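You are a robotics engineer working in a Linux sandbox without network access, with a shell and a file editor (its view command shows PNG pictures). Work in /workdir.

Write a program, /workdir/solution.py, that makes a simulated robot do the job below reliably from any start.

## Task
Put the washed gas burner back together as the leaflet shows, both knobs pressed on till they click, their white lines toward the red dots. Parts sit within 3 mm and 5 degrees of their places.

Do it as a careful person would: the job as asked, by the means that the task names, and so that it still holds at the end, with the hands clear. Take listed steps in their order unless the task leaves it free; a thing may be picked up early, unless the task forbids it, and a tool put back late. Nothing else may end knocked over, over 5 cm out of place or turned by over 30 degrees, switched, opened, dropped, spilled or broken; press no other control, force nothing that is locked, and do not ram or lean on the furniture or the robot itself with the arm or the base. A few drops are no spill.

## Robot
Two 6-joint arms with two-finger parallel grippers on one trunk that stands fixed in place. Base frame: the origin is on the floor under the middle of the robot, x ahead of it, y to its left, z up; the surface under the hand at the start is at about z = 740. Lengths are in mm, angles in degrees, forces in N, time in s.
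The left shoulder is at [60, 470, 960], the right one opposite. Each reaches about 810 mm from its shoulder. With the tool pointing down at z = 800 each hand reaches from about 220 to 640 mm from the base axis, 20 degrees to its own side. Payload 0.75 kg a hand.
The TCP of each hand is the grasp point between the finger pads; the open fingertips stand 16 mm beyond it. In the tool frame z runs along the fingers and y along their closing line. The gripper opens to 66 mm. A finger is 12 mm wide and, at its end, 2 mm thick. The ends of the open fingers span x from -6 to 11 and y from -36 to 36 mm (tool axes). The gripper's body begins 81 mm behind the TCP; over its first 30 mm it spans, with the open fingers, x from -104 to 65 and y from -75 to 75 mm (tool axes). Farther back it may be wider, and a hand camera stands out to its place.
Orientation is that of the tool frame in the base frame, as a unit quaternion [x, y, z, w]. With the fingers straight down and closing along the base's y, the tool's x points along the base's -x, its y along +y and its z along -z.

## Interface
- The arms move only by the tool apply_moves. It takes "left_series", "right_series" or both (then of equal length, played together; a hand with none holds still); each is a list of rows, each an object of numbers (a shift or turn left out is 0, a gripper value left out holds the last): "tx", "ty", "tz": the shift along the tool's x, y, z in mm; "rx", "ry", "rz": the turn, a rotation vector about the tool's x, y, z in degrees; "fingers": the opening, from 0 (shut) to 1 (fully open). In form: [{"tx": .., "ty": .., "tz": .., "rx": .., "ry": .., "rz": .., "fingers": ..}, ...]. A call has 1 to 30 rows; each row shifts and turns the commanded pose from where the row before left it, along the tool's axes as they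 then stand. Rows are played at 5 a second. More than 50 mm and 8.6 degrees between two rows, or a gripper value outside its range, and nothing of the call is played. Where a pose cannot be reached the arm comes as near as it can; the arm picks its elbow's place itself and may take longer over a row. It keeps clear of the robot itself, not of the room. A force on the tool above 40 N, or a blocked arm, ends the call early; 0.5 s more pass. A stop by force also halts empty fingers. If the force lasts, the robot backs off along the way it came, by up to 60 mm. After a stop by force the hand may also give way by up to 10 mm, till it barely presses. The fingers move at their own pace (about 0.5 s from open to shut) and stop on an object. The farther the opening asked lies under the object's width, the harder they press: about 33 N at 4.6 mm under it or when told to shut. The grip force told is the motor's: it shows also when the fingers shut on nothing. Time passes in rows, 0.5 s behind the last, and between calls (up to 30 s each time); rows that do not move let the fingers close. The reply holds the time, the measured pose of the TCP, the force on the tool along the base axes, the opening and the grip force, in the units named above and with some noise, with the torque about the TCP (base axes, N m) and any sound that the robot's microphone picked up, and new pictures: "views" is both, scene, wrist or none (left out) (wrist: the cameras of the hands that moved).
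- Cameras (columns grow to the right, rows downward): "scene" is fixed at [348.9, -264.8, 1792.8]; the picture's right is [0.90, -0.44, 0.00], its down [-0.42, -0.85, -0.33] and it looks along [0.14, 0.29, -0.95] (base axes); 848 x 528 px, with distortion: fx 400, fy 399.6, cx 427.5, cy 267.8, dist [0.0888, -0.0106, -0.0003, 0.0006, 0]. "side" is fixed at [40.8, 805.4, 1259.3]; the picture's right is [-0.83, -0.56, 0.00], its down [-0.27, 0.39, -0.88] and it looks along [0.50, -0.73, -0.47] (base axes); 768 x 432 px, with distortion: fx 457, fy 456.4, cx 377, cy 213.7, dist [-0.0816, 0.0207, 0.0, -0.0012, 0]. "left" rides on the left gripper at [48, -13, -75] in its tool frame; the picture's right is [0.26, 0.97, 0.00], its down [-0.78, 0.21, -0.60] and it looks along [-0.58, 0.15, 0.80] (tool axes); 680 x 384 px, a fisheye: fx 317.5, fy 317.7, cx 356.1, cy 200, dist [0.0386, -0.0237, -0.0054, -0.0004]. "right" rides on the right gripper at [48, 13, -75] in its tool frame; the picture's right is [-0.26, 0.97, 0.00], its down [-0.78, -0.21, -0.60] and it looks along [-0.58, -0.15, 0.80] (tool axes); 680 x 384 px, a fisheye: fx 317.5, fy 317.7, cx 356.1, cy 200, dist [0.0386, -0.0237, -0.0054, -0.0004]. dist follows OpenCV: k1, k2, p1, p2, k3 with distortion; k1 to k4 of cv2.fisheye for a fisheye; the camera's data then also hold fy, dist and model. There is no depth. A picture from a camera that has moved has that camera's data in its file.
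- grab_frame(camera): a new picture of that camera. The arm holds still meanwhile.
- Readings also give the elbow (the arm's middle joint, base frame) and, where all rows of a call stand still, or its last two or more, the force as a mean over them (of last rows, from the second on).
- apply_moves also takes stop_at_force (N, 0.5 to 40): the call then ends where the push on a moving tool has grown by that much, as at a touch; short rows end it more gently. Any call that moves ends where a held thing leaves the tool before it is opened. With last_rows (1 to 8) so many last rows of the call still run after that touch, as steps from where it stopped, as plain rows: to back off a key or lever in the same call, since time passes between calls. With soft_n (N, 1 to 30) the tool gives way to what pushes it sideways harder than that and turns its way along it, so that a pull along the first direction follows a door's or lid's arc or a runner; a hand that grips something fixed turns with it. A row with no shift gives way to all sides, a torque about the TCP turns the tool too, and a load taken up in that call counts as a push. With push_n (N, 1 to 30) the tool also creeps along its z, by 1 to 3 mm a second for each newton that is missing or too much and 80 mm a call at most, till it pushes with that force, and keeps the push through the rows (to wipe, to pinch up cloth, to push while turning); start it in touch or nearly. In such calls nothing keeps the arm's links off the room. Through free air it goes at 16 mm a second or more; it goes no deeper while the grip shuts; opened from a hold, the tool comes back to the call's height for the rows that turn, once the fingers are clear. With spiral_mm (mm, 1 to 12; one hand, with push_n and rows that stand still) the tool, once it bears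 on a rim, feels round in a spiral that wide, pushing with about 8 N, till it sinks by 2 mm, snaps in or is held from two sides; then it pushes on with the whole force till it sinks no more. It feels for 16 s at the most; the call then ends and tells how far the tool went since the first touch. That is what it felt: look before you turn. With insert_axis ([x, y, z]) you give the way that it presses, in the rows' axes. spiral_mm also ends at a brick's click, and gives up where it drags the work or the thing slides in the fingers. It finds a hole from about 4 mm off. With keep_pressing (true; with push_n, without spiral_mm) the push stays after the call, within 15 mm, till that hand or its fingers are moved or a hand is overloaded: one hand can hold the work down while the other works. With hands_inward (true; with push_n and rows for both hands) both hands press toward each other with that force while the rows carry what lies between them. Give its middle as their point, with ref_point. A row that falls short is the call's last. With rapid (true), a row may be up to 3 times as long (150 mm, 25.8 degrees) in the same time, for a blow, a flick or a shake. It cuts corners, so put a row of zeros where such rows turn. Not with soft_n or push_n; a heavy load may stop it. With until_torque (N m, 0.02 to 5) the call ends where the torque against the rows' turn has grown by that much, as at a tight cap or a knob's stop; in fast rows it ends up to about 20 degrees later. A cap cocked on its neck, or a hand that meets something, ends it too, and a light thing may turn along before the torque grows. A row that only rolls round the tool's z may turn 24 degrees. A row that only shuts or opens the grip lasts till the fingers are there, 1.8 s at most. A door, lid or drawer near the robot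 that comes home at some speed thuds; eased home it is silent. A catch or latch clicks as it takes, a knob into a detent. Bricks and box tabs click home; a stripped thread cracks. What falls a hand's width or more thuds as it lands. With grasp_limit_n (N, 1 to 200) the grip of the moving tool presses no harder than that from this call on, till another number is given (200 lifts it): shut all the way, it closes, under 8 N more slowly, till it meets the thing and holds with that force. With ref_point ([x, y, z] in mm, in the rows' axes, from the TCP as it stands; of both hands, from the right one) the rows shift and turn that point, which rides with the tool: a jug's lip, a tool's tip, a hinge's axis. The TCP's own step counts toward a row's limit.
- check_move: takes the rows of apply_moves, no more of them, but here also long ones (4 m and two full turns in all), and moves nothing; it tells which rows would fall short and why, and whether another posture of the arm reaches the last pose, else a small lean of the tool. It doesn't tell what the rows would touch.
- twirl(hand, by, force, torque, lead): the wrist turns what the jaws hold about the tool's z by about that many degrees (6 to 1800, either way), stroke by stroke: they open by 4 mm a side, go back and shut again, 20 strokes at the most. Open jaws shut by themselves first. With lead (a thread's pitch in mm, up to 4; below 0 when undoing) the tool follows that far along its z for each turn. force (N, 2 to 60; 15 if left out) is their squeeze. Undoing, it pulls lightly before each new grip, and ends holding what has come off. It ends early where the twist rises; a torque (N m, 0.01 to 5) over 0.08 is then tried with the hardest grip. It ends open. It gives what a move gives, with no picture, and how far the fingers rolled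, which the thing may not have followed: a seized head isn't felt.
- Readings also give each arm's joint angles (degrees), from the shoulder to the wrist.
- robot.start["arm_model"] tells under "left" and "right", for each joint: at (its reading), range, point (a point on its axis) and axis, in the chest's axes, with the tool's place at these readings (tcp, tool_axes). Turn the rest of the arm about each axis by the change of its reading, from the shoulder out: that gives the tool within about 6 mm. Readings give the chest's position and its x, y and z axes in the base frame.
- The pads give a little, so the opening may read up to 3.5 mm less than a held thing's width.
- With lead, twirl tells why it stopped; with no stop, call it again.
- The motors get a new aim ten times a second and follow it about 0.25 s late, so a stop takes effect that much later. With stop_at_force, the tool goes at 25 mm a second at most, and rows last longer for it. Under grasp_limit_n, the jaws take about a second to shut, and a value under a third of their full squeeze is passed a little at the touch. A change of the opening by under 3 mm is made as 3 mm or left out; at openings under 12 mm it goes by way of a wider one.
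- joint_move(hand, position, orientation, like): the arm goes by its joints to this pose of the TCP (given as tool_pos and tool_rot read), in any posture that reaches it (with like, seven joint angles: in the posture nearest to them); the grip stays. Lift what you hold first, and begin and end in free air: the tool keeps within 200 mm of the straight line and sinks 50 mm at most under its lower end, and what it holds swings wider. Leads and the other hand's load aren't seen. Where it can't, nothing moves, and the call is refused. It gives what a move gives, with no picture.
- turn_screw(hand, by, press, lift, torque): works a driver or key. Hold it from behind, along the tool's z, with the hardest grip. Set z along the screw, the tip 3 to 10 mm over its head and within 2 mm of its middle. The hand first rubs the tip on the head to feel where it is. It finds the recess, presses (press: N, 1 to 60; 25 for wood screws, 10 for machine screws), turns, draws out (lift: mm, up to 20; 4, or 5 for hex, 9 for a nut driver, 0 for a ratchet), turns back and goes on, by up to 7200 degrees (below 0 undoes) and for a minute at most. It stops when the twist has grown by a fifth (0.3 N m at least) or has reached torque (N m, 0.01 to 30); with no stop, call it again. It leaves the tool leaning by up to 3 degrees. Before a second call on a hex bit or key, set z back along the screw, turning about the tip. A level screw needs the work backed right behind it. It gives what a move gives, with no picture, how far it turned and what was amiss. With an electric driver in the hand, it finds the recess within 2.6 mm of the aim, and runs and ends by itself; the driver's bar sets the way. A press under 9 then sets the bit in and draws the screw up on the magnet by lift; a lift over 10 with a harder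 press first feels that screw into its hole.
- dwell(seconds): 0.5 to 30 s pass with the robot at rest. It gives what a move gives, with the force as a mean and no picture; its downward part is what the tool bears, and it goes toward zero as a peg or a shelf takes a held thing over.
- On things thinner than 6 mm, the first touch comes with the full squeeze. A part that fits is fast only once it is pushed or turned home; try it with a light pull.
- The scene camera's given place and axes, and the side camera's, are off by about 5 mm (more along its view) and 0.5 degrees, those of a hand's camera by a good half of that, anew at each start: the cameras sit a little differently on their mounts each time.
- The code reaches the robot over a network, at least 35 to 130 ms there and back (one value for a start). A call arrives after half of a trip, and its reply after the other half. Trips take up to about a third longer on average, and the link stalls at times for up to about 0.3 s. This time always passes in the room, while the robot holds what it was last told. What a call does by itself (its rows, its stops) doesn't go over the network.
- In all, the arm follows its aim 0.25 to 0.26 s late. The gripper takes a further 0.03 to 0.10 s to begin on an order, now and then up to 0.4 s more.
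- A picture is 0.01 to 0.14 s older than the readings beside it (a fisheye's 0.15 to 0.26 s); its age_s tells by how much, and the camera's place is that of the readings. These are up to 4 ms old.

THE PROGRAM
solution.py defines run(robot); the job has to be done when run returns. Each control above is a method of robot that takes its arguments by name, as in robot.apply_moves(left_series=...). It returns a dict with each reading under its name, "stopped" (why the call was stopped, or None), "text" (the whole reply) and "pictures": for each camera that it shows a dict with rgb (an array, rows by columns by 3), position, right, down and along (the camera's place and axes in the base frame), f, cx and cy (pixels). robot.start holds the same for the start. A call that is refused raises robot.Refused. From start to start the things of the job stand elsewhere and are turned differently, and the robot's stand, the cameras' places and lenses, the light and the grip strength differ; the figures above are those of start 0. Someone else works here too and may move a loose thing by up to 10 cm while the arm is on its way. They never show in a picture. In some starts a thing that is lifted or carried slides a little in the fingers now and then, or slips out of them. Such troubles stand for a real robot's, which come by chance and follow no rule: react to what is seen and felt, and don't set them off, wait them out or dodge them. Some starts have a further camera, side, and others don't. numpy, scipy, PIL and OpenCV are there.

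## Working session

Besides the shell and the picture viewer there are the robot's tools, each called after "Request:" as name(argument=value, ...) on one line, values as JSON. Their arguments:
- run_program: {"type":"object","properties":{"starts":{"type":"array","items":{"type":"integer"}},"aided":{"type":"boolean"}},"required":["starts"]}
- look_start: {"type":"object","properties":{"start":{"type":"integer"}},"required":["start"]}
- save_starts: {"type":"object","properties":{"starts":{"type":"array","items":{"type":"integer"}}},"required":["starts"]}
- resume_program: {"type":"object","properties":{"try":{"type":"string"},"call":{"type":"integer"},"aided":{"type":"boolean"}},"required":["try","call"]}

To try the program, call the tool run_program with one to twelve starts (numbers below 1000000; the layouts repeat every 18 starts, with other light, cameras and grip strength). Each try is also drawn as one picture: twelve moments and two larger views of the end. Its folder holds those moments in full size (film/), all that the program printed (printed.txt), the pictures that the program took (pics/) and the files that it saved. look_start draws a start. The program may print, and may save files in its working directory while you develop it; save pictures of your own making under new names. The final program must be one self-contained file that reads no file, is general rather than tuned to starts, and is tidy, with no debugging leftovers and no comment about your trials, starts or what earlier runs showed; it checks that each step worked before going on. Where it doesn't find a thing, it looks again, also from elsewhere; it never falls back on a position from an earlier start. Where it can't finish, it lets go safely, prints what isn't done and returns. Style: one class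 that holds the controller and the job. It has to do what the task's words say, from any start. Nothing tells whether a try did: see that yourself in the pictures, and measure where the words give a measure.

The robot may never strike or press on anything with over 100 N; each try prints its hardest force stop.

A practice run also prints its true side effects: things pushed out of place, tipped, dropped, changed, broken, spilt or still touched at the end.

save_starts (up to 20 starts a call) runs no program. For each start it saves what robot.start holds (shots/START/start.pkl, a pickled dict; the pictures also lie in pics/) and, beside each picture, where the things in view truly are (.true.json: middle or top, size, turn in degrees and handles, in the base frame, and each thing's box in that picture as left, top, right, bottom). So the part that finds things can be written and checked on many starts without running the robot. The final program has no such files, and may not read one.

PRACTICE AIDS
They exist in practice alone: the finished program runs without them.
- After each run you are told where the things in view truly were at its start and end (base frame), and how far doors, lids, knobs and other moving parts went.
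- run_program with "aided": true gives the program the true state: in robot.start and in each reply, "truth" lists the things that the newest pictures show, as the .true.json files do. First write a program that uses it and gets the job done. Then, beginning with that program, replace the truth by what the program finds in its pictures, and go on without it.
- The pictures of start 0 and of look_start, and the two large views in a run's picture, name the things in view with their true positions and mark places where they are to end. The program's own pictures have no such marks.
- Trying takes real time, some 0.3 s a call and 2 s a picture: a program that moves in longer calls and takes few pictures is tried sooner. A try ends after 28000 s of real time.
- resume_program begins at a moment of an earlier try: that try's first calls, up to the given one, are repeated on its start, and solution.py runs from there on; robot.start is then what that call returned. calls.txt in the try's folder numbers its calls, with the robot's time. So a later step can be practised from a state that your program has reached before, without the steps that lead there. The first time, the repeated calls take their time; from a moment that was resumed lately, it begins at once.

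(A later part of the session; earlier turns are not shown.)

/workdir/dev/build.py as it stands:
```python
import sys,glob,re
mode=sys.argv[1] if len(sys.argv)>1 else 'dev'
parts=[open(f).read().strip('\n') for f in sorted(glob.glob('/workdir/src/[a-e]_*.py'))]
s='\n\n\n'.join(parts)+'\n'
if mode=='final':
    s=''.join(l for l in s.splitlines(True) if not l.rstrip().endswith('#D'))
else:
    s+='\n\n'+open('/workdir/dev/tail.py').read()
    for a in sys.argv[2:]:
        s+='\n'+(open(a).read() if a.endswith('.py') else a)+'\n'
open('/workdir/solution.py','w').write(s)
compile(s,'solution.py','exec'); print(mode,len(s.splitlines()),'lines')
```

```bash
cd /workdir && cat src/a_geometry.py src/b_shapes.py
```

```text
"""Puts the washed gas burner back together in the order of its leaflet.

Lengths are in mm and angles in degrees. A pose is a 4 x 4 matrix, a twist is a shift followed by
a rotation vector, and the covariance of a pose is that of a twist in the thing's own axes.
Things are found and measured by laying the outlines of their shapes on the edges in a picture.
"""
from itertools import product
from types import SimpleNamespace as Record

import cv2
import numpy as np
from scipy.spatial import cKDTree
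from scipy.spatial.transform import Rotation

# ------------------------------------------------------------------------------------------ poses


def shift(*xyz):
    xyz = np.asarray(xyz[0] if len(xyz) == 1 else xyz, float)
    pose = np.tile(np.eye(4), xyz.shape[:-1] + (1, 1))
    pose[..., :3, 3] = xyz
    return pose


def turn(axis, degrees):
    angle = np.radians(degrees)
    i, j = {'x': (1, 2), 'y': (2, 0), 'z': (0, 1)}[axis]
    pose = np.tile(np.eye(4), np.shape(angle) + (1, 1))
    pose[..., i, i] = pose[..., j, j] = np.cos(angle)
    pose[..., j, i], pose[..., i, j] = np.sin(angle), -np.sin(angle)
    return pose


def twist(vector):
    vector = np.asarray(vector, float)
    pose = shift(vector[..., :3])
    pose[..., :3, :3] = Rotation.from_rotvec(vector[..., 3:], degrees=True).as_matrix()
    return pose


def untwist(pose):
    spin = Rotation.from_matrix(pose[..., :3, :3]).as_rotvec(degrees=True)
    return np.concatenate([pose[..., :3, 3], spin], -1)


def between(first, second):
    """The second pose in the axes of the first."""
    return np.linalg.inv(first) @ second


def apply(pose, points):
    """Points (n x 3) carried by one pose or by each of many."""
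    return points @ np.swapaxes(pose[..., :3, :3], -1, -2) + pose[..., None, :3, 3]


def spread(sigmas, frame=np.eye(4)):
    """Covariance of a pose that is uncertain along and about the axes of a frame given in it."""
    carry = untwist(frame @ twist(1e-4 * np.diag(sigmas)) @ np.linalg.inv(frame)) / 1e-4
    return carry.T @ carry


def unit(vectors):
    return vectors / (np.linalg.norm(vectors, axis=-1, keepdims=True) + 1e-12)


def ramp(value, low, high):
    return np.clip((value - low) / (high - low), 0, 1)


def tilt(pose):
    return np.degrees(np.arccos(np.clip(pose[..., 2, 2], -1, 1)))


def heading(pose):
    return np.degrees(np.arctan2(pose[1, 0] - pose[0, 1], pose[0, 0] + pose[1, 1]))


def likeliest(cov, misses):
    """Where in a plane to try next for a hole, given the doubt about it and the tries that missed."""
    spots = np.array(list(product(np.arange(-7, 7.1, 0.25), repeat=2)))
    chances = np.exp(-0.5 * np.sum(spots @ np.linalg.inv(cov) * spots, 1))
    for miss in misses:
        chances *= 1 - 0.85 * np.exp(-0.5 * np.sum((spots - miss) ** 2, 1))
    return spots[chances.argmax()]


def pointing(yaw, lean):
    """A tool that points down, its camera at the rear, leaning forward along that yaw."""
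    return turn('z', yaw) @ turn('y', 180 - np.asarray(lean, float))


# ------------------------------------------------------------------------------------------- arms

SHOULDERS = {'left': np.array([60., 470, 960]), 'right': np.array([60., -470, 960])}
JOINT_SIGNS = {'left': np.array([-1, 1, 1, -1, 1, -1]), 'right': np.ones(6)}
UPPER_ARM, ELBOW_OFFSET, FOREARM, HAND_LENGTH = 300, 59.55, 300, 199.8
LOWEST_JOINTS = np.array([-120, -70, 23, -150, 8, -168])
HIGHEST_JOINTS = np.array([120, 66, 155, 150, 122, 168])
JOINT_PLAY = np.array([0.11, 0.72, 0.3, 0.08, 0.1, 0.08])   # lag by friction, to either side

# The hand in the tool's axes. A finger's sections are z, x from, x to, y from and y to (outward
# from half the opening); the boxes of the body are x from, x to, half of y, z from and z to.
FINGER = np.array([(-84, -36, 29, 8, 28), (-57, -28, 25, 6.5, 27), (-49, -24.6, 26.8, 6, 27),
                   (-44, -23, 25.4, 5.6, 27), (-41, -22, 22, 5.4, 27), (-40, -21.6, 21, 5.3, 21.6),
                   (16.2, -2.5, 8.1, 0, 2)])
HAND_BODY = np.array([(-35, 32, 75, -112, -74), (40, 64, 26, -100, -60),
                      (-104, -35, 26, -130, -82), (-42, 42, 40, -240, -110)])
PAD = shift(3, 0, 9)   # the place on the fingers that is laid against a part


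def forward(hand, joints):
    q = np.moveaxis(joints, -1, 0)
    return (shift(SHOULDERS[hand]) @ turn('z', q[0]) @ turn('y', q[1])
            @ shift(ELBOW_OFFSET, 0, UPPER_ARM) @ turn('y', q[2]) @ shift(0, 0, FOREARM)
            @ turn('z', q[3]) @ turn('y', q[4]) @ turn('z', q[5]) @ shift(0, 0, HAND_LENGTH))


def backward(hand, tool):
    """Joint angles for tool poses; beyond reach the elbow comes out straight."""
    wrist = tool[..., :3, 3] - HAND_LENGTH * tool[..., :3, 2] - SHOULDERS[hand]
    x, y, z = np.moveaxis(wrist, -1, 0)
    upper, bend = np.hypot(UPPER_ARM, ELBOW_OFFSET), np.arctan2(ELBOW_OFFSET, UPPER_ARM)
    span = np.clip(np.linalg.norm(wrist, axis=-1), 50, upper + FOREARM - 1e-6)
    rise = np.arccos((upper ** 2 + span ** 2 - FOREARM ** 2) / (2 * upper * span))
    fold = np.arccos((span ** 2 - upper ** 2 - FOREARM ** 2) / (2 * upper * FOREARM))
    arm = np.degrees([np.arctan2(y, x), np.arctan2(np.hypot(x, y), z) - rise - bend, fold + bend])
    rest = between(turn('z', arm[0]) @ turn('y', arm[1] + arm[2]), tool)
    return np.stack([*arm, np.degrees(np.arctan2(rest[..., 1, 2], rest[..., 0, 2])), tilt(rest),
                     np.degrees(np.arctan2(rest[..., 2, 1], -rest[..., 2, 0]))], -1)


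def jacobian(hand, joints, point=np.zeros(3)):
    """How a point that rides with the tool moves, and how the tool turns, with each joint."""
    tools = forward(hand, joints + 1e-3 * np.vstack([np.zeros(6), np.eye(6)])) @ shift(point)
    turns = untwist(tools[1:] @ np.linalg.inv(tools[0]))[:, 3:]
    return np.hstack([(tools[1:] - tools[0])[:, :3, 3], turns]).T / 1e-3


def strain(joints):
    """How awkward a posture is; infinite where the arm cannot take it."""
    margin = np.minimum(joints - LOWEST_JOINTS, HIGHEST_JOINTS - joints)
    cost = (ramp(margin, 14, 0) ** 2).sum(-1) + 2 * ramp(joints[..., 2], 70, 30) ** 2
    cost += (joints[..., 3] / 90) ** 2 + 2 * ramp(joints[..., 4], 28, 8) ** 2
    cost += 0.3 * (joints[..., 5] / 150) ** 2
    return np.where(margin.min(-1) > 0, cost, np.inf)


def clearance(tools, points, inner, outer, load=None):
    """The least gap between the points and the hand at each tool pose.

    The fingers count at all openings from inner to outer. A load is the pose of a held part in
    the tool's axes and the two corners of the box that it fills.
    """
    centres = tools[:, :3, 3]
    near = np.all((points > centres.min(0) - 170) & (points < centres.max(0) + 170), 1)
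    local = apply(np.linalg.inv(tools), np.vstack([points[near], (0, 0, -1e4)])).astype(np.float32)
    x, y, z = local[..., 0], np.abs(local[..., 1]), local[..., 2]
    x0, x1, _, y1 = (np.interp(z, FINGER[:, 0], column) for column in FINGER.T[1:])
    gap = np.maximum.reduce([x0 - x, x - x1, inner / 2 - y, y - y1 - outer / 2,
                             z - FINGER[-1, 0], FINGER[0, 0] - z])
    for x0, x1, half, z0, z1 in HAND_BODY:
        gap = np.minimum(gap, np.maximum.reduce([x0 - x, x - x1, y - half, z0 - z, z - z1]))
    if load is not None:
        pose, low, high = load
        own = apply(np.linalg.inv(pose), local)
        gap = np.minimum(gap, np.maximum(low - own, own - high).max(-1))
    return gap.min(1)


def hand_corners(opening):
    """The corners of the hand in the tool's axes, those of the fingertips last."""
    body = [(x, side * half, z) for x0, x1, half, z0, z1 in HAND_BODY
            for x, side, z in product((x0, x1), (1, -1), (z0, z1))]
    fingers = [(x, side * (opening / 2 + y1), z) for z, x0, x1, _, y1 in FINGER
               for x, side in product((x0, x1), (1, -1))]
    return np.array(body + fingers)


# ----------------------------------------------------------------------------------------- shapes


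def solid(rings, look, closed=False):
    """A mesh of quads through a stack of rings of points; look names its colour, if it counts."""
    count, size, _ = rings.shape
    i, j = np.mgrid[:count if closed else count - 1, :size]
    up, on = (i + 1) % count * size, (j + 1) % size
    quads = np.stack([i * size + j, i * size + on, up + on, up + j], -1).reshape(-1, 4)
    points = rings.reshape(-1, 3)
    corners = points[quads]
    normals = unit(np.cross(corners[:, 2] - corners[:, 0], corners[:, 3] - corners[:, 1]))
    faces = {(a, b): face for face, quad in enumerate(quads.tolist())
             for a, b in zip(quad, quad[1:] + quad[:1])}
    edges = [(a, b, face, faces[b, a]) for (a, b), face in faces.items()
             if a < b and (b, a) in faces]
    return Record(points=points, quads=quads, normals=normals, edges=np.array(edges), look=look)


def lathe(profile, look, at=(0, 0, 0), sides=32, hollow=False):
    """A round solid; its profile (radius, height) runs outward, up and inward again."""
    if not hollow:
        profile = [(1e-3, profile[0][1]), *profile, (1e-3, profile[-1][1])]
    radius, height = np.array(profile, float).T[..., None]
    angle = np.arange(sides) * 2 * np.pi / sides
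    radius = radius * (1 + (np.pi / sides) ** 2 / 3)
    rings = np.stack([radius * np.cos(angle), radius * np.sin(angle), height + 0 * angle], -1)
    return solid(rings + at, look, hollow)


def slab(sections, half, look, pose=np.eye(4)):
    """A plate in the x-z plane; each section is a left and a right corner (x, z), bottom first."""
    rings = np.array([[(a, -half, b), (c, -half, d), (c, half, d), (a, half, b)]
                      for a, b, c, d in sections], float)
    ends = [ring.mean(0) + 1e-3 * (ring - ring.mean(0)) for ring in rings[[0, -1]]]
    return solid(apply(pose, np.array([ends[0], *rings, ends[1]])), look)


def box(x0, x1, half, z0, z1, look, pose=np.eye(4)):
    return slab([(x0, z0, x1, z0), (x0, z1, x1, z1)], half, look, pose)


def basin(profile, half_x, half_y, look):
    """A solid with rounded corners; its profile (radius of the corners, height) runs upward."""
    angles = np.radians([90 * side + angle for side in range(4)
                         for angle in (*np.zeros(7), 22.5, 45, 67.5)])
    corners = np.array([(1, -1), (1, 1), (-1, 1), (-1, -1), (1, -1)]) * (half_x, half_y)
    shares = np.minimum(np.arange(10) / 6, 1)[:, None]
    spine = np.vstack([a + shares * (b - a) for a, b in zip(corners, corners[1:])])
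    outward = np.stack([np.cos(angles), np.sin(angles)], -1)
    rings = [np.c_[spine + radius * outward, np.full(40, z)] for radius, z in profile]
    return solid(np.array([rings[0] * (1e-3, 1e-3, 1), *rings, rings[-1] * (1e-3, 1e-3, 1)]), look)


def dot(radius, at, look):
    return lathe([(radius, 0.1), (radius, 0.12)], look, at, 16)


def cloud(shape, spacing=6):
    """Points spread over the faces of a shape."""
    patches = []
    for mesh in shape:
        for a, b, c, d in mesh.points[mesh.quads]:
            u, v = (np.linspace(0, 1, int(max(map(np.linalg.norm, sides)) / spacing * 1.5) + 2)
                    for sides in ((b - a, c - d), (d - a, c - b)))
            low, high = a + u[:, None] * (b - a), d + u[:, None] * (c - d)
            patches.append((low + v[:, None, None] * (high - low)).reshape(-1, 3))
    points = np.vstack(patches)
    points = points[np.argsort(-points[:, 2] - 0.1 * np.hypot(*points.T[:2]))]
    return points[np.unique(np.round(points / spacing), axis=0, return_index=True)[1]]


def hand_points(opening):
    """Points spread over the hand, in the tool's axes."""
    z, x0, x1, y0, y1 = FINGER.T + opening / 2 * np.array([0, 0, 0, 1, 1])[:, None]
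    rings = np.array([(x0, y0, z), (x1, y0, z), (x1, y1, z), (x0, y1, z)]).transpose(2, 0, 1)
    finger = cloud([solid(rings, None)], 8)
    return np.vstack([finger, finger * (1, -1, 1), cloud([box(*row, None) for row in HAND_BODY], 22)])


def holds(width, room, contact, leans, yaws=(0,), toll=0.0, risk=0.0):
    """Ways to hold a part, one for each lean and yaw about a contact frame in the part's axes.

    The room is left beside the part as the fingers come. The risk counts against taking the part
    so, and the toll against fitting it so.
    """
    return [Record(width=width, opening=width + 2 * room, toll=toll, risk=risk,
                   tool=contact @ pointing(yaw, lean) @ np.linalg.inv(PAD))
            for yaw in yaws for lean in leans]


def kind(name, shape, ways, entry, falls, spins=range(0, 360, 15), marks=None, turns=None):
    """A kind of part.

    Its grasps are tool poses in its axes: a row for each way to hold it, a column for each spin
    about its axis. The entry is how far above its seat it can first touch, and the falls are the
    angles by which it can lie tipped over. The marks are what is scanned for, at each of the turns.
    """
    points, spins = cloud(shape, 4), turn('z', np.array(spins))
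    for way in ways:
        x, y, z = (apply(np.linalg.inv(way.tool), points) - PAD[:3, 3]).T
        way.approach = max(32, 20 - z[(np.abs(x) < 20) & (np.abs(y) < way.opening / 2 + 9)].min())
    upright = turn('z', np.array(turns or [0]))
    fallen = [turn('z', angle) @ turn('x', fall) for fall in falls
              for angle in (range(0, 360, 15) if fall != 180 else [0])]
    fallen = [shift(0, 0, -apply(pose, points)[:, 2].min()) @ pose for pose in fallen]
    return Record(name=name, shape=shape, points=cloud(shape), skin=cKDTree(points),
                  low=points.min(0), high=points.max(0), holds=ways, spins=spins,
                  grasps=np.array([spins @ way.tool for way in ways]), entry=entry,
                  marks=marks or shape, upright=upright, fallen=np.array(fallen))


TABLE = 740.0          # heights in the robot's frame
TRAY_FLOOR = 744.0
PLATE = 810.0

# The base's axes start in the middle of the burner, on the plate; x leads away from the knobs.
SOCKETS = [turn('z', angle) @ shift(98, 0, 0) for angle in (315, 225, 45, 135)]
NOZZLES = [shift(0, y, 20.2) for y in (-15, 15)]
SPINDLES = [shift(-138, y, 0) for y in (-55, 55)]
BASE_BODY = [box(-170, 110, 115, -62, 0, None)]
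BASE = [lathe([(35, 0), (35, 13.7), (32, 14), (32, 20.2)], None),
        *(box(-13.25, 13.25, 7.8, 0, 17.35, 'dark', at) for at in SOCKETS),
        *(lathe([(3.7, 0), (3.7, 10.7), (3.1, 11.3)], 'brass', at[:3, 3], 16) for at in NOZZLES),
        *(lathe([(2.85, 0), (2.85, 13.1), (2.25, 13.7)], 'brass', at[:3, 3], 16)
          for at in SPINDLES),
        *(dot(3.7, at[:3, 3] + (28, 0, 0), 'red') for at in SPINDLES),
        *(dot(1.7, (at @ turn('z', angle) @ shift(28.1, 0, 0))[:3, 3], 'dark')
          for at in SPINDLES for angle in (90, 135))]
GAS_INLET = [box(110, 135, 9, -50, -30, None, shift(0, -70, 0))]
HOLDER = [box(-14, 14, 8.5, 0, 18.5, None)]
TRAY = [basin([(12, 0), (18, 9), (18, 11), (17, 12)], 147, 117, 'cream')]
TRAY_RIM = [*(box(x - 3, x + 3, 135, 11, 13, None) for x in (-162, 162)),
            *(box(-165, 165, 3, 11, 13, None, shift(0, y, 0)) for y in (-132, 132))]
LEAFLET = [box(0, 2, 212, 0, 300, 'white', turn('y', 29.5))]
ROBOT_STAND = [box(175, 190, 590, 780, 848, None)]

LEANS = (-50, -35, -20, -10, 0, 10, 20, 28, 35, 42, 48, 54)
FLAT_LEANS = (-110, -90, -75, -62, 62, 75, 90, 110)
EDGE_LEANS = (-56, -50, -44, -38, 44, 50, 56)
UPWARD_LEANS = (-150, -120, 120, 150, 180)

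BOWL = kind('drip bowl',
            [lathe([(35.5, 0), (62.7, 0), (75, 15.6), (75, 17), (73, 17), (61.7, 2.4),
                    (35.5, 2.4)], 'dark', sides=48, hollow=True)],
            holds(2, 4.5, shift(0, 70.2, 11.5) @ turn('x', -28), (-15, 0, 15), (0, 180)),
            entry=20.2, falls=[180])
TUBE = kind('mixer tube',
            [lathe([(7.2, 0), (7.9, 0.7), (7.9, 21.3), (7.2, 22), (5.5, 22), (4.2, 20.5)], 'brass',
                   sides=24), dot(4.2, (0, 0, 20.5), 'dark')],
            holds(15.8, 6, shift(0, 0, 15.5), LEANS) + holds(15.8, 4, shift(0, 0, 19), LEANS, toll=3),
            entry=11.3, falls=[90])
HEAD_DOTS = [dot(3.7, turn('z', angle)[:3, 0] * 41.3 + (0, 0, 35.3), 'dark')
             for angle in range(0, 360, 60)]
HEAD = kind('burner head',
            [lathe([(32.8, 0), (32.8, 34.7), (50, 34.7), (50, 35.3), (33, 35.3), (33, 40), (32, 41),
                    (30, 41), (29, 40), (29, 35.3), (12.1, 35.3), (12.1, 52.1), (11.2, 53)],
                   'steel', sides=40), *HEAD_DOTS],
            holds(24.2, 6, shift(0, 0, 49), LEANS), entry=30, falls=[63.6, 155.5, 180],
            marks=HEAD_DOTS, turns=range(0, 60, 6))
RING = kind('flame ring',
            [lathe([(33.3, 0), (51, 0), (51, 7.7), (46.9, 12.5), (33.3, 12.5)], 'brass', sides=48,
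                   hollow=True)],
            holds(17.7, 5, shift(0, 42.15, 11), LEANS, (0, 180)), entry=6, falls=[180])
CROWN = kind('burner crown', [lathe([(19, 0), (19, 25.2), (18.2, 26)], 'brass')],
             holds(38, 5, shift(0, 0, 20), LEANS), entry=17.7, falls=[90])
CAP = kind('burner cap',
           [lathe([(11.2, 0), (11.2, 7.9), (20.5, 7.9), (22, 9.4), (22, 14.3), (20.3, 16)],
                  'dark')],
           holds(44, 6, shift(0, 0, 13), LEANS), entry=8, falls=[40, 180])
PRONG = kind('pan prong',
             [slab([(-10, 0, 10, 0), (-10, 73.4, 10, 73.4), (-10, 73.41, 10, 87.8),
                    (-10, 73.42, 4.6, 93), (-10.01, 73.43, -10, 92.2), (-56, 80.7, -56, 89.6)],
                   4.35, 'dark')],
             [*holds(8.7, 8, shift(0, 0, 42), LEANS + FLAT_LEANS, (180,)),
              *holds(8.7, 8, shift(0, 0, 42), LEANS + FLAT_LEANS, toll=3),
              *holds(8.7, 8, shift(0, 0, 62), LEANS + FLAT_LEANS, (180,), toll=3),
              *holds(8.7, 8, shift(-1, 0, 81), LEANS + FLAT_LEANS, (0, 180), toll=7, risk=3),
              *holds(8.7, 8, shift(-38, 0, 85), LEANS + FLAT_LEANS, (0, 180), toll=np.inf, risk=3),
              *holds(8.7, 8, shift(0, 0, 10), UPWARD_LEANS, (0, 180), toll=np.inf),
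              *holds(20, 7, shift(0, 0, 40), EDGE_LEANS + FLAT_LEANS, (90, 270), toll=1),
              *holds(20, 7, shift(0, 0, 33), (38, *EDGE_LEANS, *FLAT_LEANS), (90, 270), toll=2),
              *holds(20, 7, shift(0, 0, 58), FLAT_LEANS, (90, 270), toll=4)],
             entry=17.4, falls=[90, -90], spins=[0], turns=range(-102, -77, 6))
KNOB = kind('knob',
            [lathe([(19, 0), (19, 3.9), (15.5, 4.9), (15, 21.1), (13.6, 24)], 'dark'),
             box(0.2, 13.6, 1.6, 24, 24.15, 'white')],
            holds(30.5, 6, shift(0, 0, 14), LEANS), entry=13.7, falls=[103, 180],
            turns=range(0, 360, 20))
KEYED = (PRONG, KNOB)   # these have to sit at one heading
```

```bash
cd /workdir && cat src/c_vision.py dev/tail.py
```

```text
# ----------------------------------------------------------------------------------------- vision

BLUR = 0.4   # pixels by which all edges of a thing may seem to lie too far in or out


def camera_pose(shot):
    pose = shift(shot['position'])
    left, _, right = np.linalg.svd(np.array([shot['right'], shot['down'], shot['along']]).T)
    pose[:3, :3] = left @ right
    return pose


def develop(shot, pose):
    """A picture ready for measuring, with its colours balanced and the camera's pose."""
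    rgb = shot['rgb'].astype(np.float32)
    plain = rgb[(rgb.min(2) > 25) & (rgb.max(2) < 245)][::7]
    rgb /= np.median(plain / plain.mean(1, keepdims=True), 0)
    rgb = cv2.GaussianBlur(rgb, (0, 0), 0.6)
    free = np.zeros(rgb.shape[:2], np.uint8)
    free[4:-4, 4:-4] = 1
    fisheye = shot.get('model') == 'fisheye'
    if fisheye:
        rows, columns = np.indices(free.shape)
        free[np.hypot(columns - shot['cx'], rows - shot['cy']) > shot['f']] = 0
    return Record(rgb=rgb, tones=tones(rgb), free=free, pose=pose, fisheye=fisheye,
                  focal=np.array([shot['f'], shot.get('fy', shot['f'])]),
                  centre=np.array([shot['cx'], shot['cy']]),
                  bend=[float(k) for k in shot.get('dist', np.zeros(5))])


def tones(rgb):
    """For each look, a measure that is high on things of that look."""
    red, green, blue = np.moveaxis(rgb, -1, 0)
    total = np.maximum(red + green + blue, 0) + 45
    brass = 3 * (0.6 * red + 0.4 * green - blue) / total
    dark = -np.log(total + 30) - np.minimum(brass, 0.35)
    steel = -3 * np.minimum(brass, 0.4)
    return dict(dark=dark, white=-dark, brass=brass, steel=steel, cream=-0.7 * steel - 0.7 * dark,
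                red=4 * (red - green) / total)


def project(picture, points):
    """The pixels of points that are given in the camera's axes."""
    x, y, z = np.moveaxis(points, -1, 0)
    k = picture.bend
    if picture.fisheye:
        radius = np.sqrt(x * x + y * y) + 1e-9
        angle = np.arctan2(radius, z)
        s = angle * angle
        scale = angle * (1 + s * (k[0] + s * (k[1] + s * (k[2] + s * k[3])))) / radius
        u, v = x * scale, y * scale
    else:
        z = np.maximum(z, 1)
        x, y = x / z, y / z
        s = np.minimum(x * x + y * y, 2.5)
        scale = 1 + s * (k[0] + s * (k[1] + s * k[4]))
        u = x * scale + 2 * k[2] * x * y + k[3] * (s + 2 * x * x)
        v = y * scale + 2 * k[3] * x * y + k[2] * (s + 2 * y * y)
    return np.stack([u, v], -1) * picture.focal + picture.centre


def pixel(image, uv):
    column, row = np.moveaxis((uv + 0.5).astype(np.int32), -1, 0)
    return image[np.clip(row, 0, image.shape[0] - 1), np.clip(column, 0, image.shape[1] - 1)]


def mask_fingers(picture, mount, opening):
    """Takes what the fingers cover out of a hand's picture."""
    covered = np.zeros_like(picture.free)
    levels = np.union1d(FINGER[:, 0], np.arange(-70, 16, 14))
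    sections = np.array([np.interp(levels, FINGER[:, 0], column) for column in FINGER.T]).T
    for side, k, part in product((1, -1), range(len(levels) - 1), range(4)):
        corners = [(x, side * (opening / 2 + y0 + (y1 - y0) * share / 4), z)
                   for z, x0, x1, y0, y1 in sections[k:k + 2]
                   for x, share in product((x0, x1), (part, part + 1))]
        uv = project(picture, apply(np.linalg.inv(mount), np.array(corners)))
        cv2.fillConvexPoly(covered, cv2.convexHull(np.round(uv).astype(np.int32)), 1)
    picture.free[cv2.dilate(covered, np.ones((7, 7), np.uint8)) > 0] = 0


def hides(mesh, eye, points, slack=0.0):
    """Which of the points the mesh hides from the eye."""
    corners, rays = mesh.points - eye, points - eye
    middle = corners.mean(0)
    radius = np.linalg.norm(corners - middle, axis=1).max()
    near = np.linalg.norm(np.cross(unit(rays), middle), axis=1) < radius
    if near.any():
        depth = np.sum(mesh.normals * corners[mesh.quads[:, 0]], 1)
        quads, rays = corners[mesh.quads[depth < 0]], rays[near]
        walls = np.cross(quads, np.roll(quads, -1, 1))
        hit = rays @ mesh.normals[depth < 0].T < depth[depth < 0] - slack
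        for k in range(4):
            hit &= rays @ walls[:, k].T <= 0
        near[near] = hit.any(1)
    return near


def outline(picture, shape, pose, spacing=3.0, others=()):
    """Points on the outline of a shape at a pose, with the way outward at each of them.

    The others are pairs of a shape and its pose. Points that they hide are left out, and so are
    those that have something of the same look behind them.
    """
    eye, step = between(pose, picture.pose)[:3, 3], spacing / picture.focal[0]
    found = []
    for index, mesh in enumerate(shape):
        if mesh.look:
            front = np.sum(mesh.normals * (eye - mesh.points[mesh.quads[:, 0]]), 1) > 0
            edges = mesh.edges[front[mesh.edges[:, 2]] != front[mesh.edges[:, 3]]]
            a, b = mesh.points[np.where(front[edges[:, 2:3]], edges[:, :2], edges[:, 1::-1]).T]
            lengths = np.linalg.norm(unit(a - eye) - unit(b - eye), axis=1)
            ends = np.cumsum(lengths)
            along = np.arange(step / 2, lengths.sum(), step)
            k = np.minimum(np.searchsorted(ends, along), len(ends) - 1)
            points = b[k] + (a - b)[k] * ((ends[k] - along) / lengths[k])[:, None]
            found.append((points, unit(np.cross((b - a)[k], eye - points)), np.full(len(k), index)))
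    points, outward, meshes = map(np.concatenate, zip(*found))
    looks = np.array([str(mesh.look) for mesh in shape])[meshes]
    grain = np.linalg.norm(points - eye, axis=1)[:, None] / picture.focal[0]
    keep = np.ones(len(points), bool)
    for things, at, margins in [(shape, pose, (1.2,)), *((*other, (1.2, 5)) for other in others)]:
        into = between(at, pose)
        own_eye = apply(into, eye[None])[0]
        for mesh, margin in product(things, margins):
            alike = (looks == mesh.look)[:, None]
            if margin < 2 or alike.any():
                rays = apply(into, points + outward * grain * margin) - own_eye
                keep &= ~hides(mesh, own_eye, own_eye + rays * np.where(alike, 3, 1), 0.3)
    return Record(points=points[keep], outward=outward[keep], meshes=meshes[keep],
                  looks=looks[keep])


def subset(samples, keep):
    return Record(**{name: values[keep] for name, values in vars(samples).items()})


def contrast(picture, samples, poses, probe):
    """How each outline point stands out at each of many poses, from -1 to 1; NaN where unseen."""
    views = between(picture.pose, poses)
    inner, outer = (project(picture, apply(views, samples.points + way * samples.outward))
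                    for way in (-probe, probe))
    result = np.zeros(inner.shape[:2], np.float32)
    for look in set(samples.looks):
        own, tone = samples.looks == look, picture.tones[look]
        result[:, own] = pixel(tone, inner[:, own]) - pixel(tone, outer[:, own])
    seen = pixel(picture.free, inner) & pixel(picture.free, outer)
    return np.where(seen, np.clip(result / 0.35, -1, 1), np.nan)


def agreement(contrasts):
    """The mean contrast of an outline, lowered where much of it is unseen."""
    seen = np.isfinite(contrasts).sum(1)
    return np.nansum(contrasts, 1) / (0.7 * seen + 0.3 * contrasts.shape[1] + 1e-9)


def nearest_edges(picture, uv, normals, looks, reach):
    """How far along each normal the fitting edge lies, in pixels, and how strong it is."""
    offsets = np.arange(-reach - 3, reach + 3.01, 0.25)
    lines = (uv[:, None] + normals[:, None] * offsets[:, None]).astype(np.float32)
    across = (normals[:, None, ::-1] * (0.8, -0.8)).astype(np.float32)
    rgb = sum(cv2.remap(picture.rgb, lines + k * across, None, cv2.INTER_CUBIC)
              for k in (-1, 0, 1)) / 3
    tone, offsets = tones(rgb), offsets[10:-10]

    def at(values, k):
        return values[:, 10 + k:values.shape[1] - 10 + k]

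    def drop(look):
        return at(tone[look], -5) - at(tone[look], 5)

    slope = np.linalg.norm(at(rgb, -3) - at(rgb, 3), axis=2)
    slope /= 0.577 * rgb.sum(2).mean(1, keepdims=True) + 25
    behind, inside = at(tone['brass'], 7), np.maximum(at(tone['brass'], -5), at(tone['brass'], -10))
    gates = dict(dark=0.25 + 0.75 * ramp(drop('dark'), -0.03, 0.08),
                 brass=ramp(behind, 0.65, 0.35) * (0.3 + 0.7 * ramp(inside - behind, 0, 0.2)),
                 red=ramp(drop('red'), 0, 0.16), white=ramp(drop('white'), 0, 0.2),
                 cream=0.1 + 0.9 * ramp(drop('cream') + drop('white'), -0.05, 0.15),
                 steel=0.5 + 0.5 * ramp(drop('steel'), -0.06, 0.18))
    gate = sum(values * (looks == look)[:, None] for look, values in gates.items())
    merit = np.sqrt(np.minimum(slope, 0.35)) * gate * np.exp(-0.5 * (offsets / reach) ** 2)
    merit = merit[:, 1:-1] * (slope[:, 1:-1] >= slope[:, :-2]) * (slope[:, 1:-1] > slope[:, 2:])
    i, j = np.arange(len(uv)), merit.argmax(1) + 1
    before, peak, after = slope[i, j - 1], slope[i, j], slope[i, j + 1]
    fine = np.clip(0.5 * (before - after) / (before - 2 * peak + after - 1e-9), -1, 1)
    return offsets[j] + 0.25 * fine, peak * gate[i, j] * (merit.max(1) > 0)


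def flow(picture, pose, points):
    """The pixels of a thing's points, and how they move with each component of a twist."""
    poses = between(picture.pose, pose) @ twist(1e-2 * np.vstack([np.zeros(6), np.eye(6)]))
    uv = project(picture, apply(poses, points))
    return uv[0], np.moveaxis(uv[1:] - uv[0], 0, -1) / 1e-2


def fit(picture, shape, expected, cov, start=None, others=(), reaches=(5, 3, 2, 1.5)):
    """The pose that best agrees both with the picture and with what was expected.

    Blur may swell or shrink the whole outline, so that counts for nothing. The quality is the
    share of the visible outline that lies on an edge.
    """
    pose, prior = expected if start is None else start, np.linalg.inv(cov)
    for reach in reaches:
        samples = outline(picture, shape, pose, others=others)
        uv, motion = flow(picture, pose, samples.points)
        keep = pixel(picture.free, uv) > 0
        if keep.sum() < 8:
            return Record(pose=expected, cov=cov, quality=0.0, count=0)
        samples, uv, motion = subset(samples, keep), uv[keep], motion[keep]
        sight = samples.points - between(pose, picture.pose)[:3, 3]
        tangents = unit((motion[..., :3] @ np.cross(sight, samples.outward)[..., None])[..., 0])
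        normals = tangents[:, ::-1] * (1, -1)
        rates = (normals[:, None] @ motion)[:, 0]
        way = np.sign(np.sum(rates[:, :3] * samples.outward, 1))[:, None]
        normals, rates = normals * way, rates * way
        offsets, strength = nearest_edges(picture, uv, normals, samples.looks, reach)
        misses, away = offsets, untwist(between(expected, pose))
        for _ in range(6):
            weights = ramp(strength, 0.03, 0.15) / (1 + (misses / (0.3 * reach)) ** 2) ** 2
            swell = weights / (weights.sum() + BLUR ** -2)
            weighted = (rates - swell @ rates) * weights[:, None]
            info = weighted.T @ rates
            step = np.linalg.solve(info + prior, weighted.T @ offsets - prior @ away)
            misses = offsets - rates @ step
            swelling = swell @ misses  #D
            misses -= swell @ misses
        pose = pose @ twist(step)
    good = (np.abs(misses) < 1) & (strength > 0.05)
    return Record(pose=pose, cov=np.linalg.inv(info + prior), quality=good.mean(), count=len(good),
                  uv=uv + normals * (rates @ step)[:, None], good=good, swelling=swelling,  #D
                  info=info, pull=rates.T @ (weights * misses))


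def match_marks(picture, shape, expected, cov, start, others=()):
    """Moves a pose so that each separate mark of the shape lands on its match nearby."""
    pose, prior = start, np.linalg.inv(cov)
    for span in (14, 7):
        samples = outline(picture, shape, pose, 2, others)
        uv, motion = flow(picture, pose, samples.points)
        normals = 1.5 * unit((motion[..., :3] @ samples.outward[..., None])[..., 0])
        moves = np.array(list(product(range(-span, span + 1), repeat=2)))
        marks = []
        for mesh in set(samples.meshes):
            own = (samples.meshes == mesh) & (pixel(picture.free, uv) > 0)
            if own.sum() >= 8 and np.linalg.norm(normals[own].mean(0)) < 0.5:
                tone, moved = picture.tones[shape[mesh].look], uv[own] + moves[:, None]
                steps = pixel(tone, moved - normals[own]) - pixel(tone, moved + normals[own])
                merit = np.clip(steps, -0.3, 0.3).mean(1)
                if merit.max() > 0.08:
                    marks.append(np.r_[samples.points[own].mean(0), moves[merit.argmax()]])
        if len(marks) < 2:
            break
        centres, moves = np.hsplit(np.array(marks), [3])
        seen = flow(picture, pose, centres)[0] + moves
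        for scale in (10, 8, 6, 4, 3, 2, 2):
            uv, motion = flow(picture, pose, centres)
            rates = motion.reshape(-1, 6)
            weights = np.repeat(1 / (1 + np.sum((seen - uv) ** 2, 1) / scale ** 2), 2)
            pull = rates.T @ (weights * (seen - uv).ravel()) - prior @ untwist(between(expected, pose))
            pose = pose @ twist(np.linalg.solve(rates.T @ (rates * weights[:, None]) + prior, pull))
    return pose


def scan(picture, shape, stances, centre, extent, step, count=4):
    """The best places for a shape within a rectangle, as pairs of agreement and pose.

    A stance is the shape's pose at x = y = 0, which gives its height and how it is turned.
    """
    axes = (np.arange(c - e, c + e + 1, step) for c, e in zip(centre, extent))
    spots = np.stack(np.meshgrid(*axes, [stances[0][2, 3]]), -1).reshape(-1, 3)
    uv = project(picture, apply(np.linalg.inv(picture.pose), spots))
    spots = spots[np.all((uv > -30) & (uv < np.array(picture.free.shape[::-1]) + 30), 1)]
    cells = np.round(unit(spots - picture.pose[:3, 3]) / 0.2) @ (1, 100, 0)
    size = np.ptp(np.vstack([mesh.points for mesh in shape]), axis=0).max()
    found = []
    for cell, stance in product(np.unique(cells), stances):
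        poses = shift(spots[cells == cell] * (1, 1, 0)) @ stance
        middle = shift(*spots[cells == cell].mean(0)[:2], 0) @ stance
        grain = np.linalg.norm((middle - picture.pose)[:3, 3]) / picture.focal[0]
        samples = outline(picture, shape, middle, max(1.5, size / grain / 80))
        probe = max(0.8 * step, 1.2 * grain)
        for used, kept in ((11, max(40, len(poses) // 12)), (90, 12)):
            some = subset(samples, np.s_[::len(samples.points) // used + 1])
            merit = agreement(contrast(picture, some, poses, probe))
            best = np.argsort(-merit)[:kept]
            poses = poses[best]
        found += zip(merit[best], poses)
    places = []
    for merit, pose in sorted(found, key=lambda place: -place[0])[:400]:
        if all(np.linalg.norm((pose - other)[:2, 3]) > 0.4 * size for _, other in places):
            places.append((merit, pose))
    return places[:count]


def hunt(picture, shape, expected, cov, others=(), tries=3):
    """Like fit, for a thing that may be far off: starts from the best of many poses drawn by cov."""
    random = np.random.default_rng(0)
    draws = random.multivariate_normal(np.zeros(6), cov, 3000)
    samples = outline(picture, shape, expected, 2, others)
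    samples = subset(samples, np.s_[::len(samples.points) // 150 + 1])
    size = np.ptp(shape[0].points, axis=0).max()
    for share, kept in ((0.35, 60), (0.15, 60), (0, tries)):
        merit = agreement(contrast(picture, samples, expected @ twist(draws), 0.5 + share * size / 8))
        draws = draws[np.argsort(-merit)[:kept]]
        if share:
            draws = np.repeat(draws, 25, 0) + share * random.multivariate_normal(np.zeros(6), cov, 25 * kept)
    results = [fit(picture, shape, expected, cov, start, others)
               for start in [expected, *(expected @ twist(draws))]]
    return max(results, key=lambda result: result.quality * result.count ** 0.25)
import pickle, time, traceback, os
np.set_printoptions(precision=2, suppress=True, linewidth=200)
NOTES = []
class Proxy:
    def __init__(s, robot):
        s._r = robot; s.start = robot.start; s.Refused = robot.Refused; s.log = []; s.n = 0; s.clock = 0
        s._keep('start', None, robot.start)
    def _keep(s, name, kw, r):
        r = dict(r)
        r['pictures'] = {c: {k: (cv2.imencode('.png', v)[1] if k == 'rgb' else v) for k, v in p.items()} for c, p in (r.get('pictures') or {}).items()}
        s.log.append((name, kw, r)); s.clock = r.get('clock', s.clock)
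    def __getattr__(s, name):
        def call(**kw):
            s.n += 1
            try:
                r = getattr(s._r, name)(**kw)
            except s.Refused as e:
                s.log.append((name, kw, {'refused': str(e)})); say('REFUSED', name, e); raise
            s._keep(name, kw, r)
            ex = [l for l in r['text'].split('\n') if l and not l.split(':')[0].startswith(('left_', 'right_', 'chest', 'clock', 'truth', 'taken', 'left joints', 'right joints'))]
            if ex: say('   !!', ex)
            return r
        return call
PROXY = None
def say(*a):
    NOTES.append('%4d %5.0f ' % (PROXY.n, PROXY.clock) + ' '.join(('%.2f' % x if isinstance(x, float) else str(x)) for x in a))
def checkpoint(job, name):
    d = {k: v for k, v in vars(job).items() if k != 'robot'}
    CHECK[name] = (PROXY.n, freeze(d)); say('checkpoint', name)
CHECK = {}
KINDS = dict(BOWL=BOWL, TUBE=TUBE, HEAD=HEAD, RING=RING, CROWN=CROWN, CAP=CAP, PRONG=PRONG, KNOB=KNOB)
def freeze(d):
    import io
    class P(pickle.Pickler):
        def persistent_id(s, o):
            for n, k in KINDS.items():
                if o is k: return n
    f = io.BytesIO(); P(f).dump(d); return f.getvalue()
def thaw(b):
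    import io
    class U(pickle.Unpickler):
        def persistent_load(s, n): return KINDS[n]
    return U(io.BytesIO(b)).load()
plain_run = run
main = plain_run
def run(robot):
    global PROXY
    PROXY = Proxy(robot)
    try:
        main(PROXY)
    except Exception:
        say(traceback.format_exc()); print(traceback.format_exc()[-700:])
    finally:
        pickle.dump(PROXY.log, open('log.pkl', 'wb')); pickle.dump(CHECK, open('check.pkl', 'wb'))
        open('notes.txt', 'w').write('\n'.join(NOTES) + '\n')
```

```bash
cd /workdir && python dev/build.py dev && ls runs && ls dev && cat dev/trace.py dev/moved.py | head -120
```

```text
dev 1646 lines
002_start0
003_start13
003_start3
004_start7
005_start0
006_start0
007_start0
008_start0
009_start0
010_start0
011_start0
012_start0
013_start0
014_start0
015_start0
015_start12
015_start2
015_start5
015_start7
015_start9
016_start0
_x.py
base.pkl
base2.pkl
basepar.pkl
build.py
common.py
errmodel.py
errmodel2.py
fitbase.py
fitparts.py
fric.py
harvest.pkl
harvest.py
lib.py
lib_v5.py
moved.py
n
replay.py
resume.py
stiff.py
t1.py
t2.py
t_cal.py
t_h.py
t_held.py
t_l.py
t_lag.py
t_lag2.py
t_lag3.py
t_plan.py
t_scan.py
tail.py
trace.py
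vis.py
x
x1.py
x2.py
x3.py
xlib.py
from replay import *
run,a,b=sys.argv[1],int(sys.argv[2]),int(sys.argv[3]); name=sys.argv[4] if len(sys.argv)>4 else None
L=runlog(run)
for i in range(a,min(b+1,len(L))):
    n,k,r=L[i]
    if 'refused' in r: print(i,n,'REFUSED',r['refused']); continue
    h=next((h for h in ('left','right') if h+'_series' in k or k.get('hand')==h or k.get('camera')==h),'right')
    rr=reading(L,i); q=np.array(rr[h+'_joint angles'])[[0,1,3,4,5,6]]*JOINT_SIGNS[h]
    th=[t for t in r.get('truth',[]) if name and name in t['name']]
    t=min(th,key=lambda t:np.linalg.norm(np.array(t['centre'])-rr[h+'_tool_pos'])) if th else None
    print(i,n[:5],h[0],len(k.get(h+'_series',[])),np.array(rr[h+'_tool_pos']),q,np.array(rr[h+'_contact_force']),rr[h+'_opening'],'' if t is None else '%s y%d t%d f%d'%([int(c) for c in t['centre']],t['yaw'],t['tilt'],t['foot_top_z'][0]))
from lib import *
import sys
run=sys.argv[1]
L=runlog(run)
last={}
for i,(n,k,r) in enumerate(L):
    for t in r.get('truth') or []:
        if i==0 and len(sys.argv)>2: print(t)
        c=np.array(t['centre']); same=last.setdefault(t['name'],[])
        d=[np.linalg.norm(c-o) for o,_ in same]
        cur=[u for u in r['truth'] if u['name']==t['name']]
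        if not d or min(d)>1.9:
            if d: print(i,n,t['name'],c,t['yaw'],t['size'],'from',same[int(np.argmin(d))])
            same.append((c,i))
```

Request:
run_program(starts=[0,5], aided=true)

```text
start 0: the program ran to its end; ended at 1581 s after 1116 calls; force stops 0; side effects: none; picture: runs/017_start0/film.png
truly, at the start (base frame, mm): boiling ring middle [526.0, 70.0, 791.0], turned -91.0 degrees; drip bowl middle [590.0, 328.0, 752.0], turned 6.0 degrees; mixer tube middle [437.0, 372.0, 755.0], turned 122.0 degrees; mixer tube middle [580.0, 477.0, 755.0], turned -45.0 degrees; burner head middle [414.0, 266.0, 770.0], turned 167.0 degrees; flame ring middle [448.0, -206.0, 750.0], turned -90.0 degrees; burner crown middle [512.0, -294.0, 757.0], turned -177.0 degrees; burner cap middle [398.0, -317.0, 752.0], turned 37.0 degrees; pan prong middle [578.0, -202.0, 790.0], turned -90.0 degrees; pan prong middle [638.0, -202.0, 790.0], turned -90.0 degrees; pan prong middle [578.0, -302.0, 790.0], turned -90.0 degrees; pan prong middle [638.0, -302.0, 790.0], turned -90.0 degrees; gas knob middle [367.0, 447.0, 756.0], turned 42.0 degrees; gas knob middle [455.0, 425.0, 756.0], turned -88.0 degrees; cream prong tray middle [523.0, -261.0, 751.0], turned -90.0 degrees; cream bowl tray middle [501.0, 352.0, 746.0], turned -88.0 degrees
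truly, at the end (base frame, mm): boiling ring middle [526.0, 70.0, 791.0], turned -91.0 degrees; drip bowl middle [546.0, 70.0, 819.0], turned -132.0 degrees; mixer tube middle [545.0, 54.0, 841.0], turned -141.0 degrees; mixer tube middle [546.0, 84.0, 841.0], turned 0.0 degrees; burner head middle [546.0, 70.0, 848.0], turned -91.0 degrees; flame ring middle [546.0, 70.0, 864.0], turned 30.0 degrees; burner crown middle [546.0, 70.0, 870.0], turned -67.0 degrees; burner cap middle [547.0, 70.0, 884.0], turned -68.0 degrees; pan prong middle [596.0, 15.0, 856.0], turned -45.0 degrees; pan prong middle [495.0, 123.0, 856.0], turned 134.0 degrees; pan prong middle [493.0, 19.0, 855.0], turned -136.0 degrees; pan prong middle [599.0, 120.0, 856.0], turned 44.0 degrees; gas knob middle [367.0, 447.0, 756.0], turned 42.0 degrees; gas knob middle [455.0, 425.0, 756.0], turned -88.0 degrees; cream bowl tray middle [501.0, 352.0, 746.0], turned -88.0 degrees; swirl ring middle [640.0, -630.0, 754.0], turned -90.0 degrees
Traceback (most recent call last):
  File "solution.py", line 1641, in run
    main(PROXY)
    ~~~~^^^^^^^
  File "solution.py", line 1589, in run
    BurnerJob(robot).run()
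    ~~~~~~~~~~~~~~~~~~~~^^
  File "solution.py", line 1579, in run
    self.assemble()
    ~~~~~~~~~~~~~^^
  File "solution.py", line 1583, in assemble
    self._fit_part(kind, seat)
    ~~~~~~~~~~~~~~^^^^^^^^^^^^
  File "solution.py", line 1563, in _fit_part
    move = self._plan(part, self.base @ seat)
  File "solution.py", line 1396, in _plan
    raise Setback(f'no grasp takes the {kind.name} to its place')
<run_path>.Setback: no grasp takes the knob to its place

start 5: the program ran to its end; ended at 2785 s after 869 calls; force stops 0; side effects: none; picture: runs/017_start5/film.png
truly, at the start (base frame, mm): boiling ring middle [489.0, 1.0, 791.0], turned -87.0 degrees; drip bowl middle [556.0, 256.0, 752.0], turned -91.0 degrees; mixer tube middle [542.0, 357.0, 755.0], turned 149.0 degrees; mixer tube middle [622.0, 376.0, 755.0], turned -83.0 degrees; burner head middle [383.0, 223.0, 770.0], turned -6.0 degrees; flame ring middle [413.0, -254.0, 750.0], turned -24.0 degrees; burner crown middle [504.0, -382.0, 757.0], turned 1.0 degrees; burner cap middle [350.0, -368.0, 753.0], turned 162.0 degrees; pan prong middle [555.0, -220.0, 790.0], turned -90.0 degrees; pan prong middle [615.0, -220.0, 790.0], turned -90.0 degrees; pan prong middle [555.0, -320.0, 790.0], turned -90.0 degrees; pan prong middle [615.0, -320.0, 790.0], turned -90.0 degrees; gas knob middle [394.0, 352.0, 756.0], turned -137.0 degrees; gas knob middle [455.0, 362.0, 756.0], turned -91.0 degrees; cream prong tray middle [500.0, -280.0, 751.0], turned -90.0 degrees; cream bowl tray middle [496.0, 287.0, 746.0], turned -91.0 degrees
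truly, at the end (base frame, mm): boiling ring middle [489.0, 1.0, 791.0], turned -87.0 degrees; drip bowl middle [509.0, 2.0, 819.0], turned -116.0 degrees; mixer tube middle [508.0, 17.0, 841.0], turned 117.0 degrees; mixer tube middle [509.0, -13.0, 841.0], turned -139.0 degrees; burner head middle [512.0, -2.0, 852.0], turned 111.0 degrees; flame ring middle [413.0, -254.0, 750.0], turned -24.0 degrees; burner crown middle [504.0, -382.0, 757.0], turned 1.0 degrees; burner cap middle [350.0, -368.0, 753.0], turned 162.0 degrees; pan prong middle [555.0, -220.0, 790.0], turned -90.0 degrees; pan prong middle [615.0, -220.0, 790.0], turned -90.0 degrees; pan prong middle [555.0, -320.0, 790.0], turned -90.0 degrees; pan prong middle [615.0, -320.0, 790.0], turned -90.0 degrees; gas knob middle [394.0, 352.0, 756.0], turned -137.0 degrees; gas knob middle [455.0, 362.0, 756.0], turned -91.0 degrees; spray rose middle [640.0, -605.0, 754.0], turned -90.0 degrees; furred cartridge middle [770.0, -595.0, 764.0], turned -90.0 degrees
Traceback (most recent call last):
  File "solution.py", line 1641, in run
    main(PROXY)
    ~~~~^^^^^^^
  File "solution.py", line 1589, in run
    BurnerJob(robot).run()
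    ~~~~~~~~~~~~~~~~~~~~^^
  File "solution.py", line 1579, in run
    self.assemble()
    ~~~~~~~~~~~~~^^
  File "solution.py", line 1583, in assemble
    self._fit_part(kind, seat)
    ~~~~~~~~~~~~~~^^^^^^^^^^^^
  File "solution.py", line 1561, in _fit_part
    self._locate(part)
    ~~~~~~~~~~~~^^^^^^
  File "solution.py", line 1297, in _locate
    raise Setback(f'the {kind.name} is nowhere to be seen')
<run_path>.Setback: the burner head is nowhere to be seen
```

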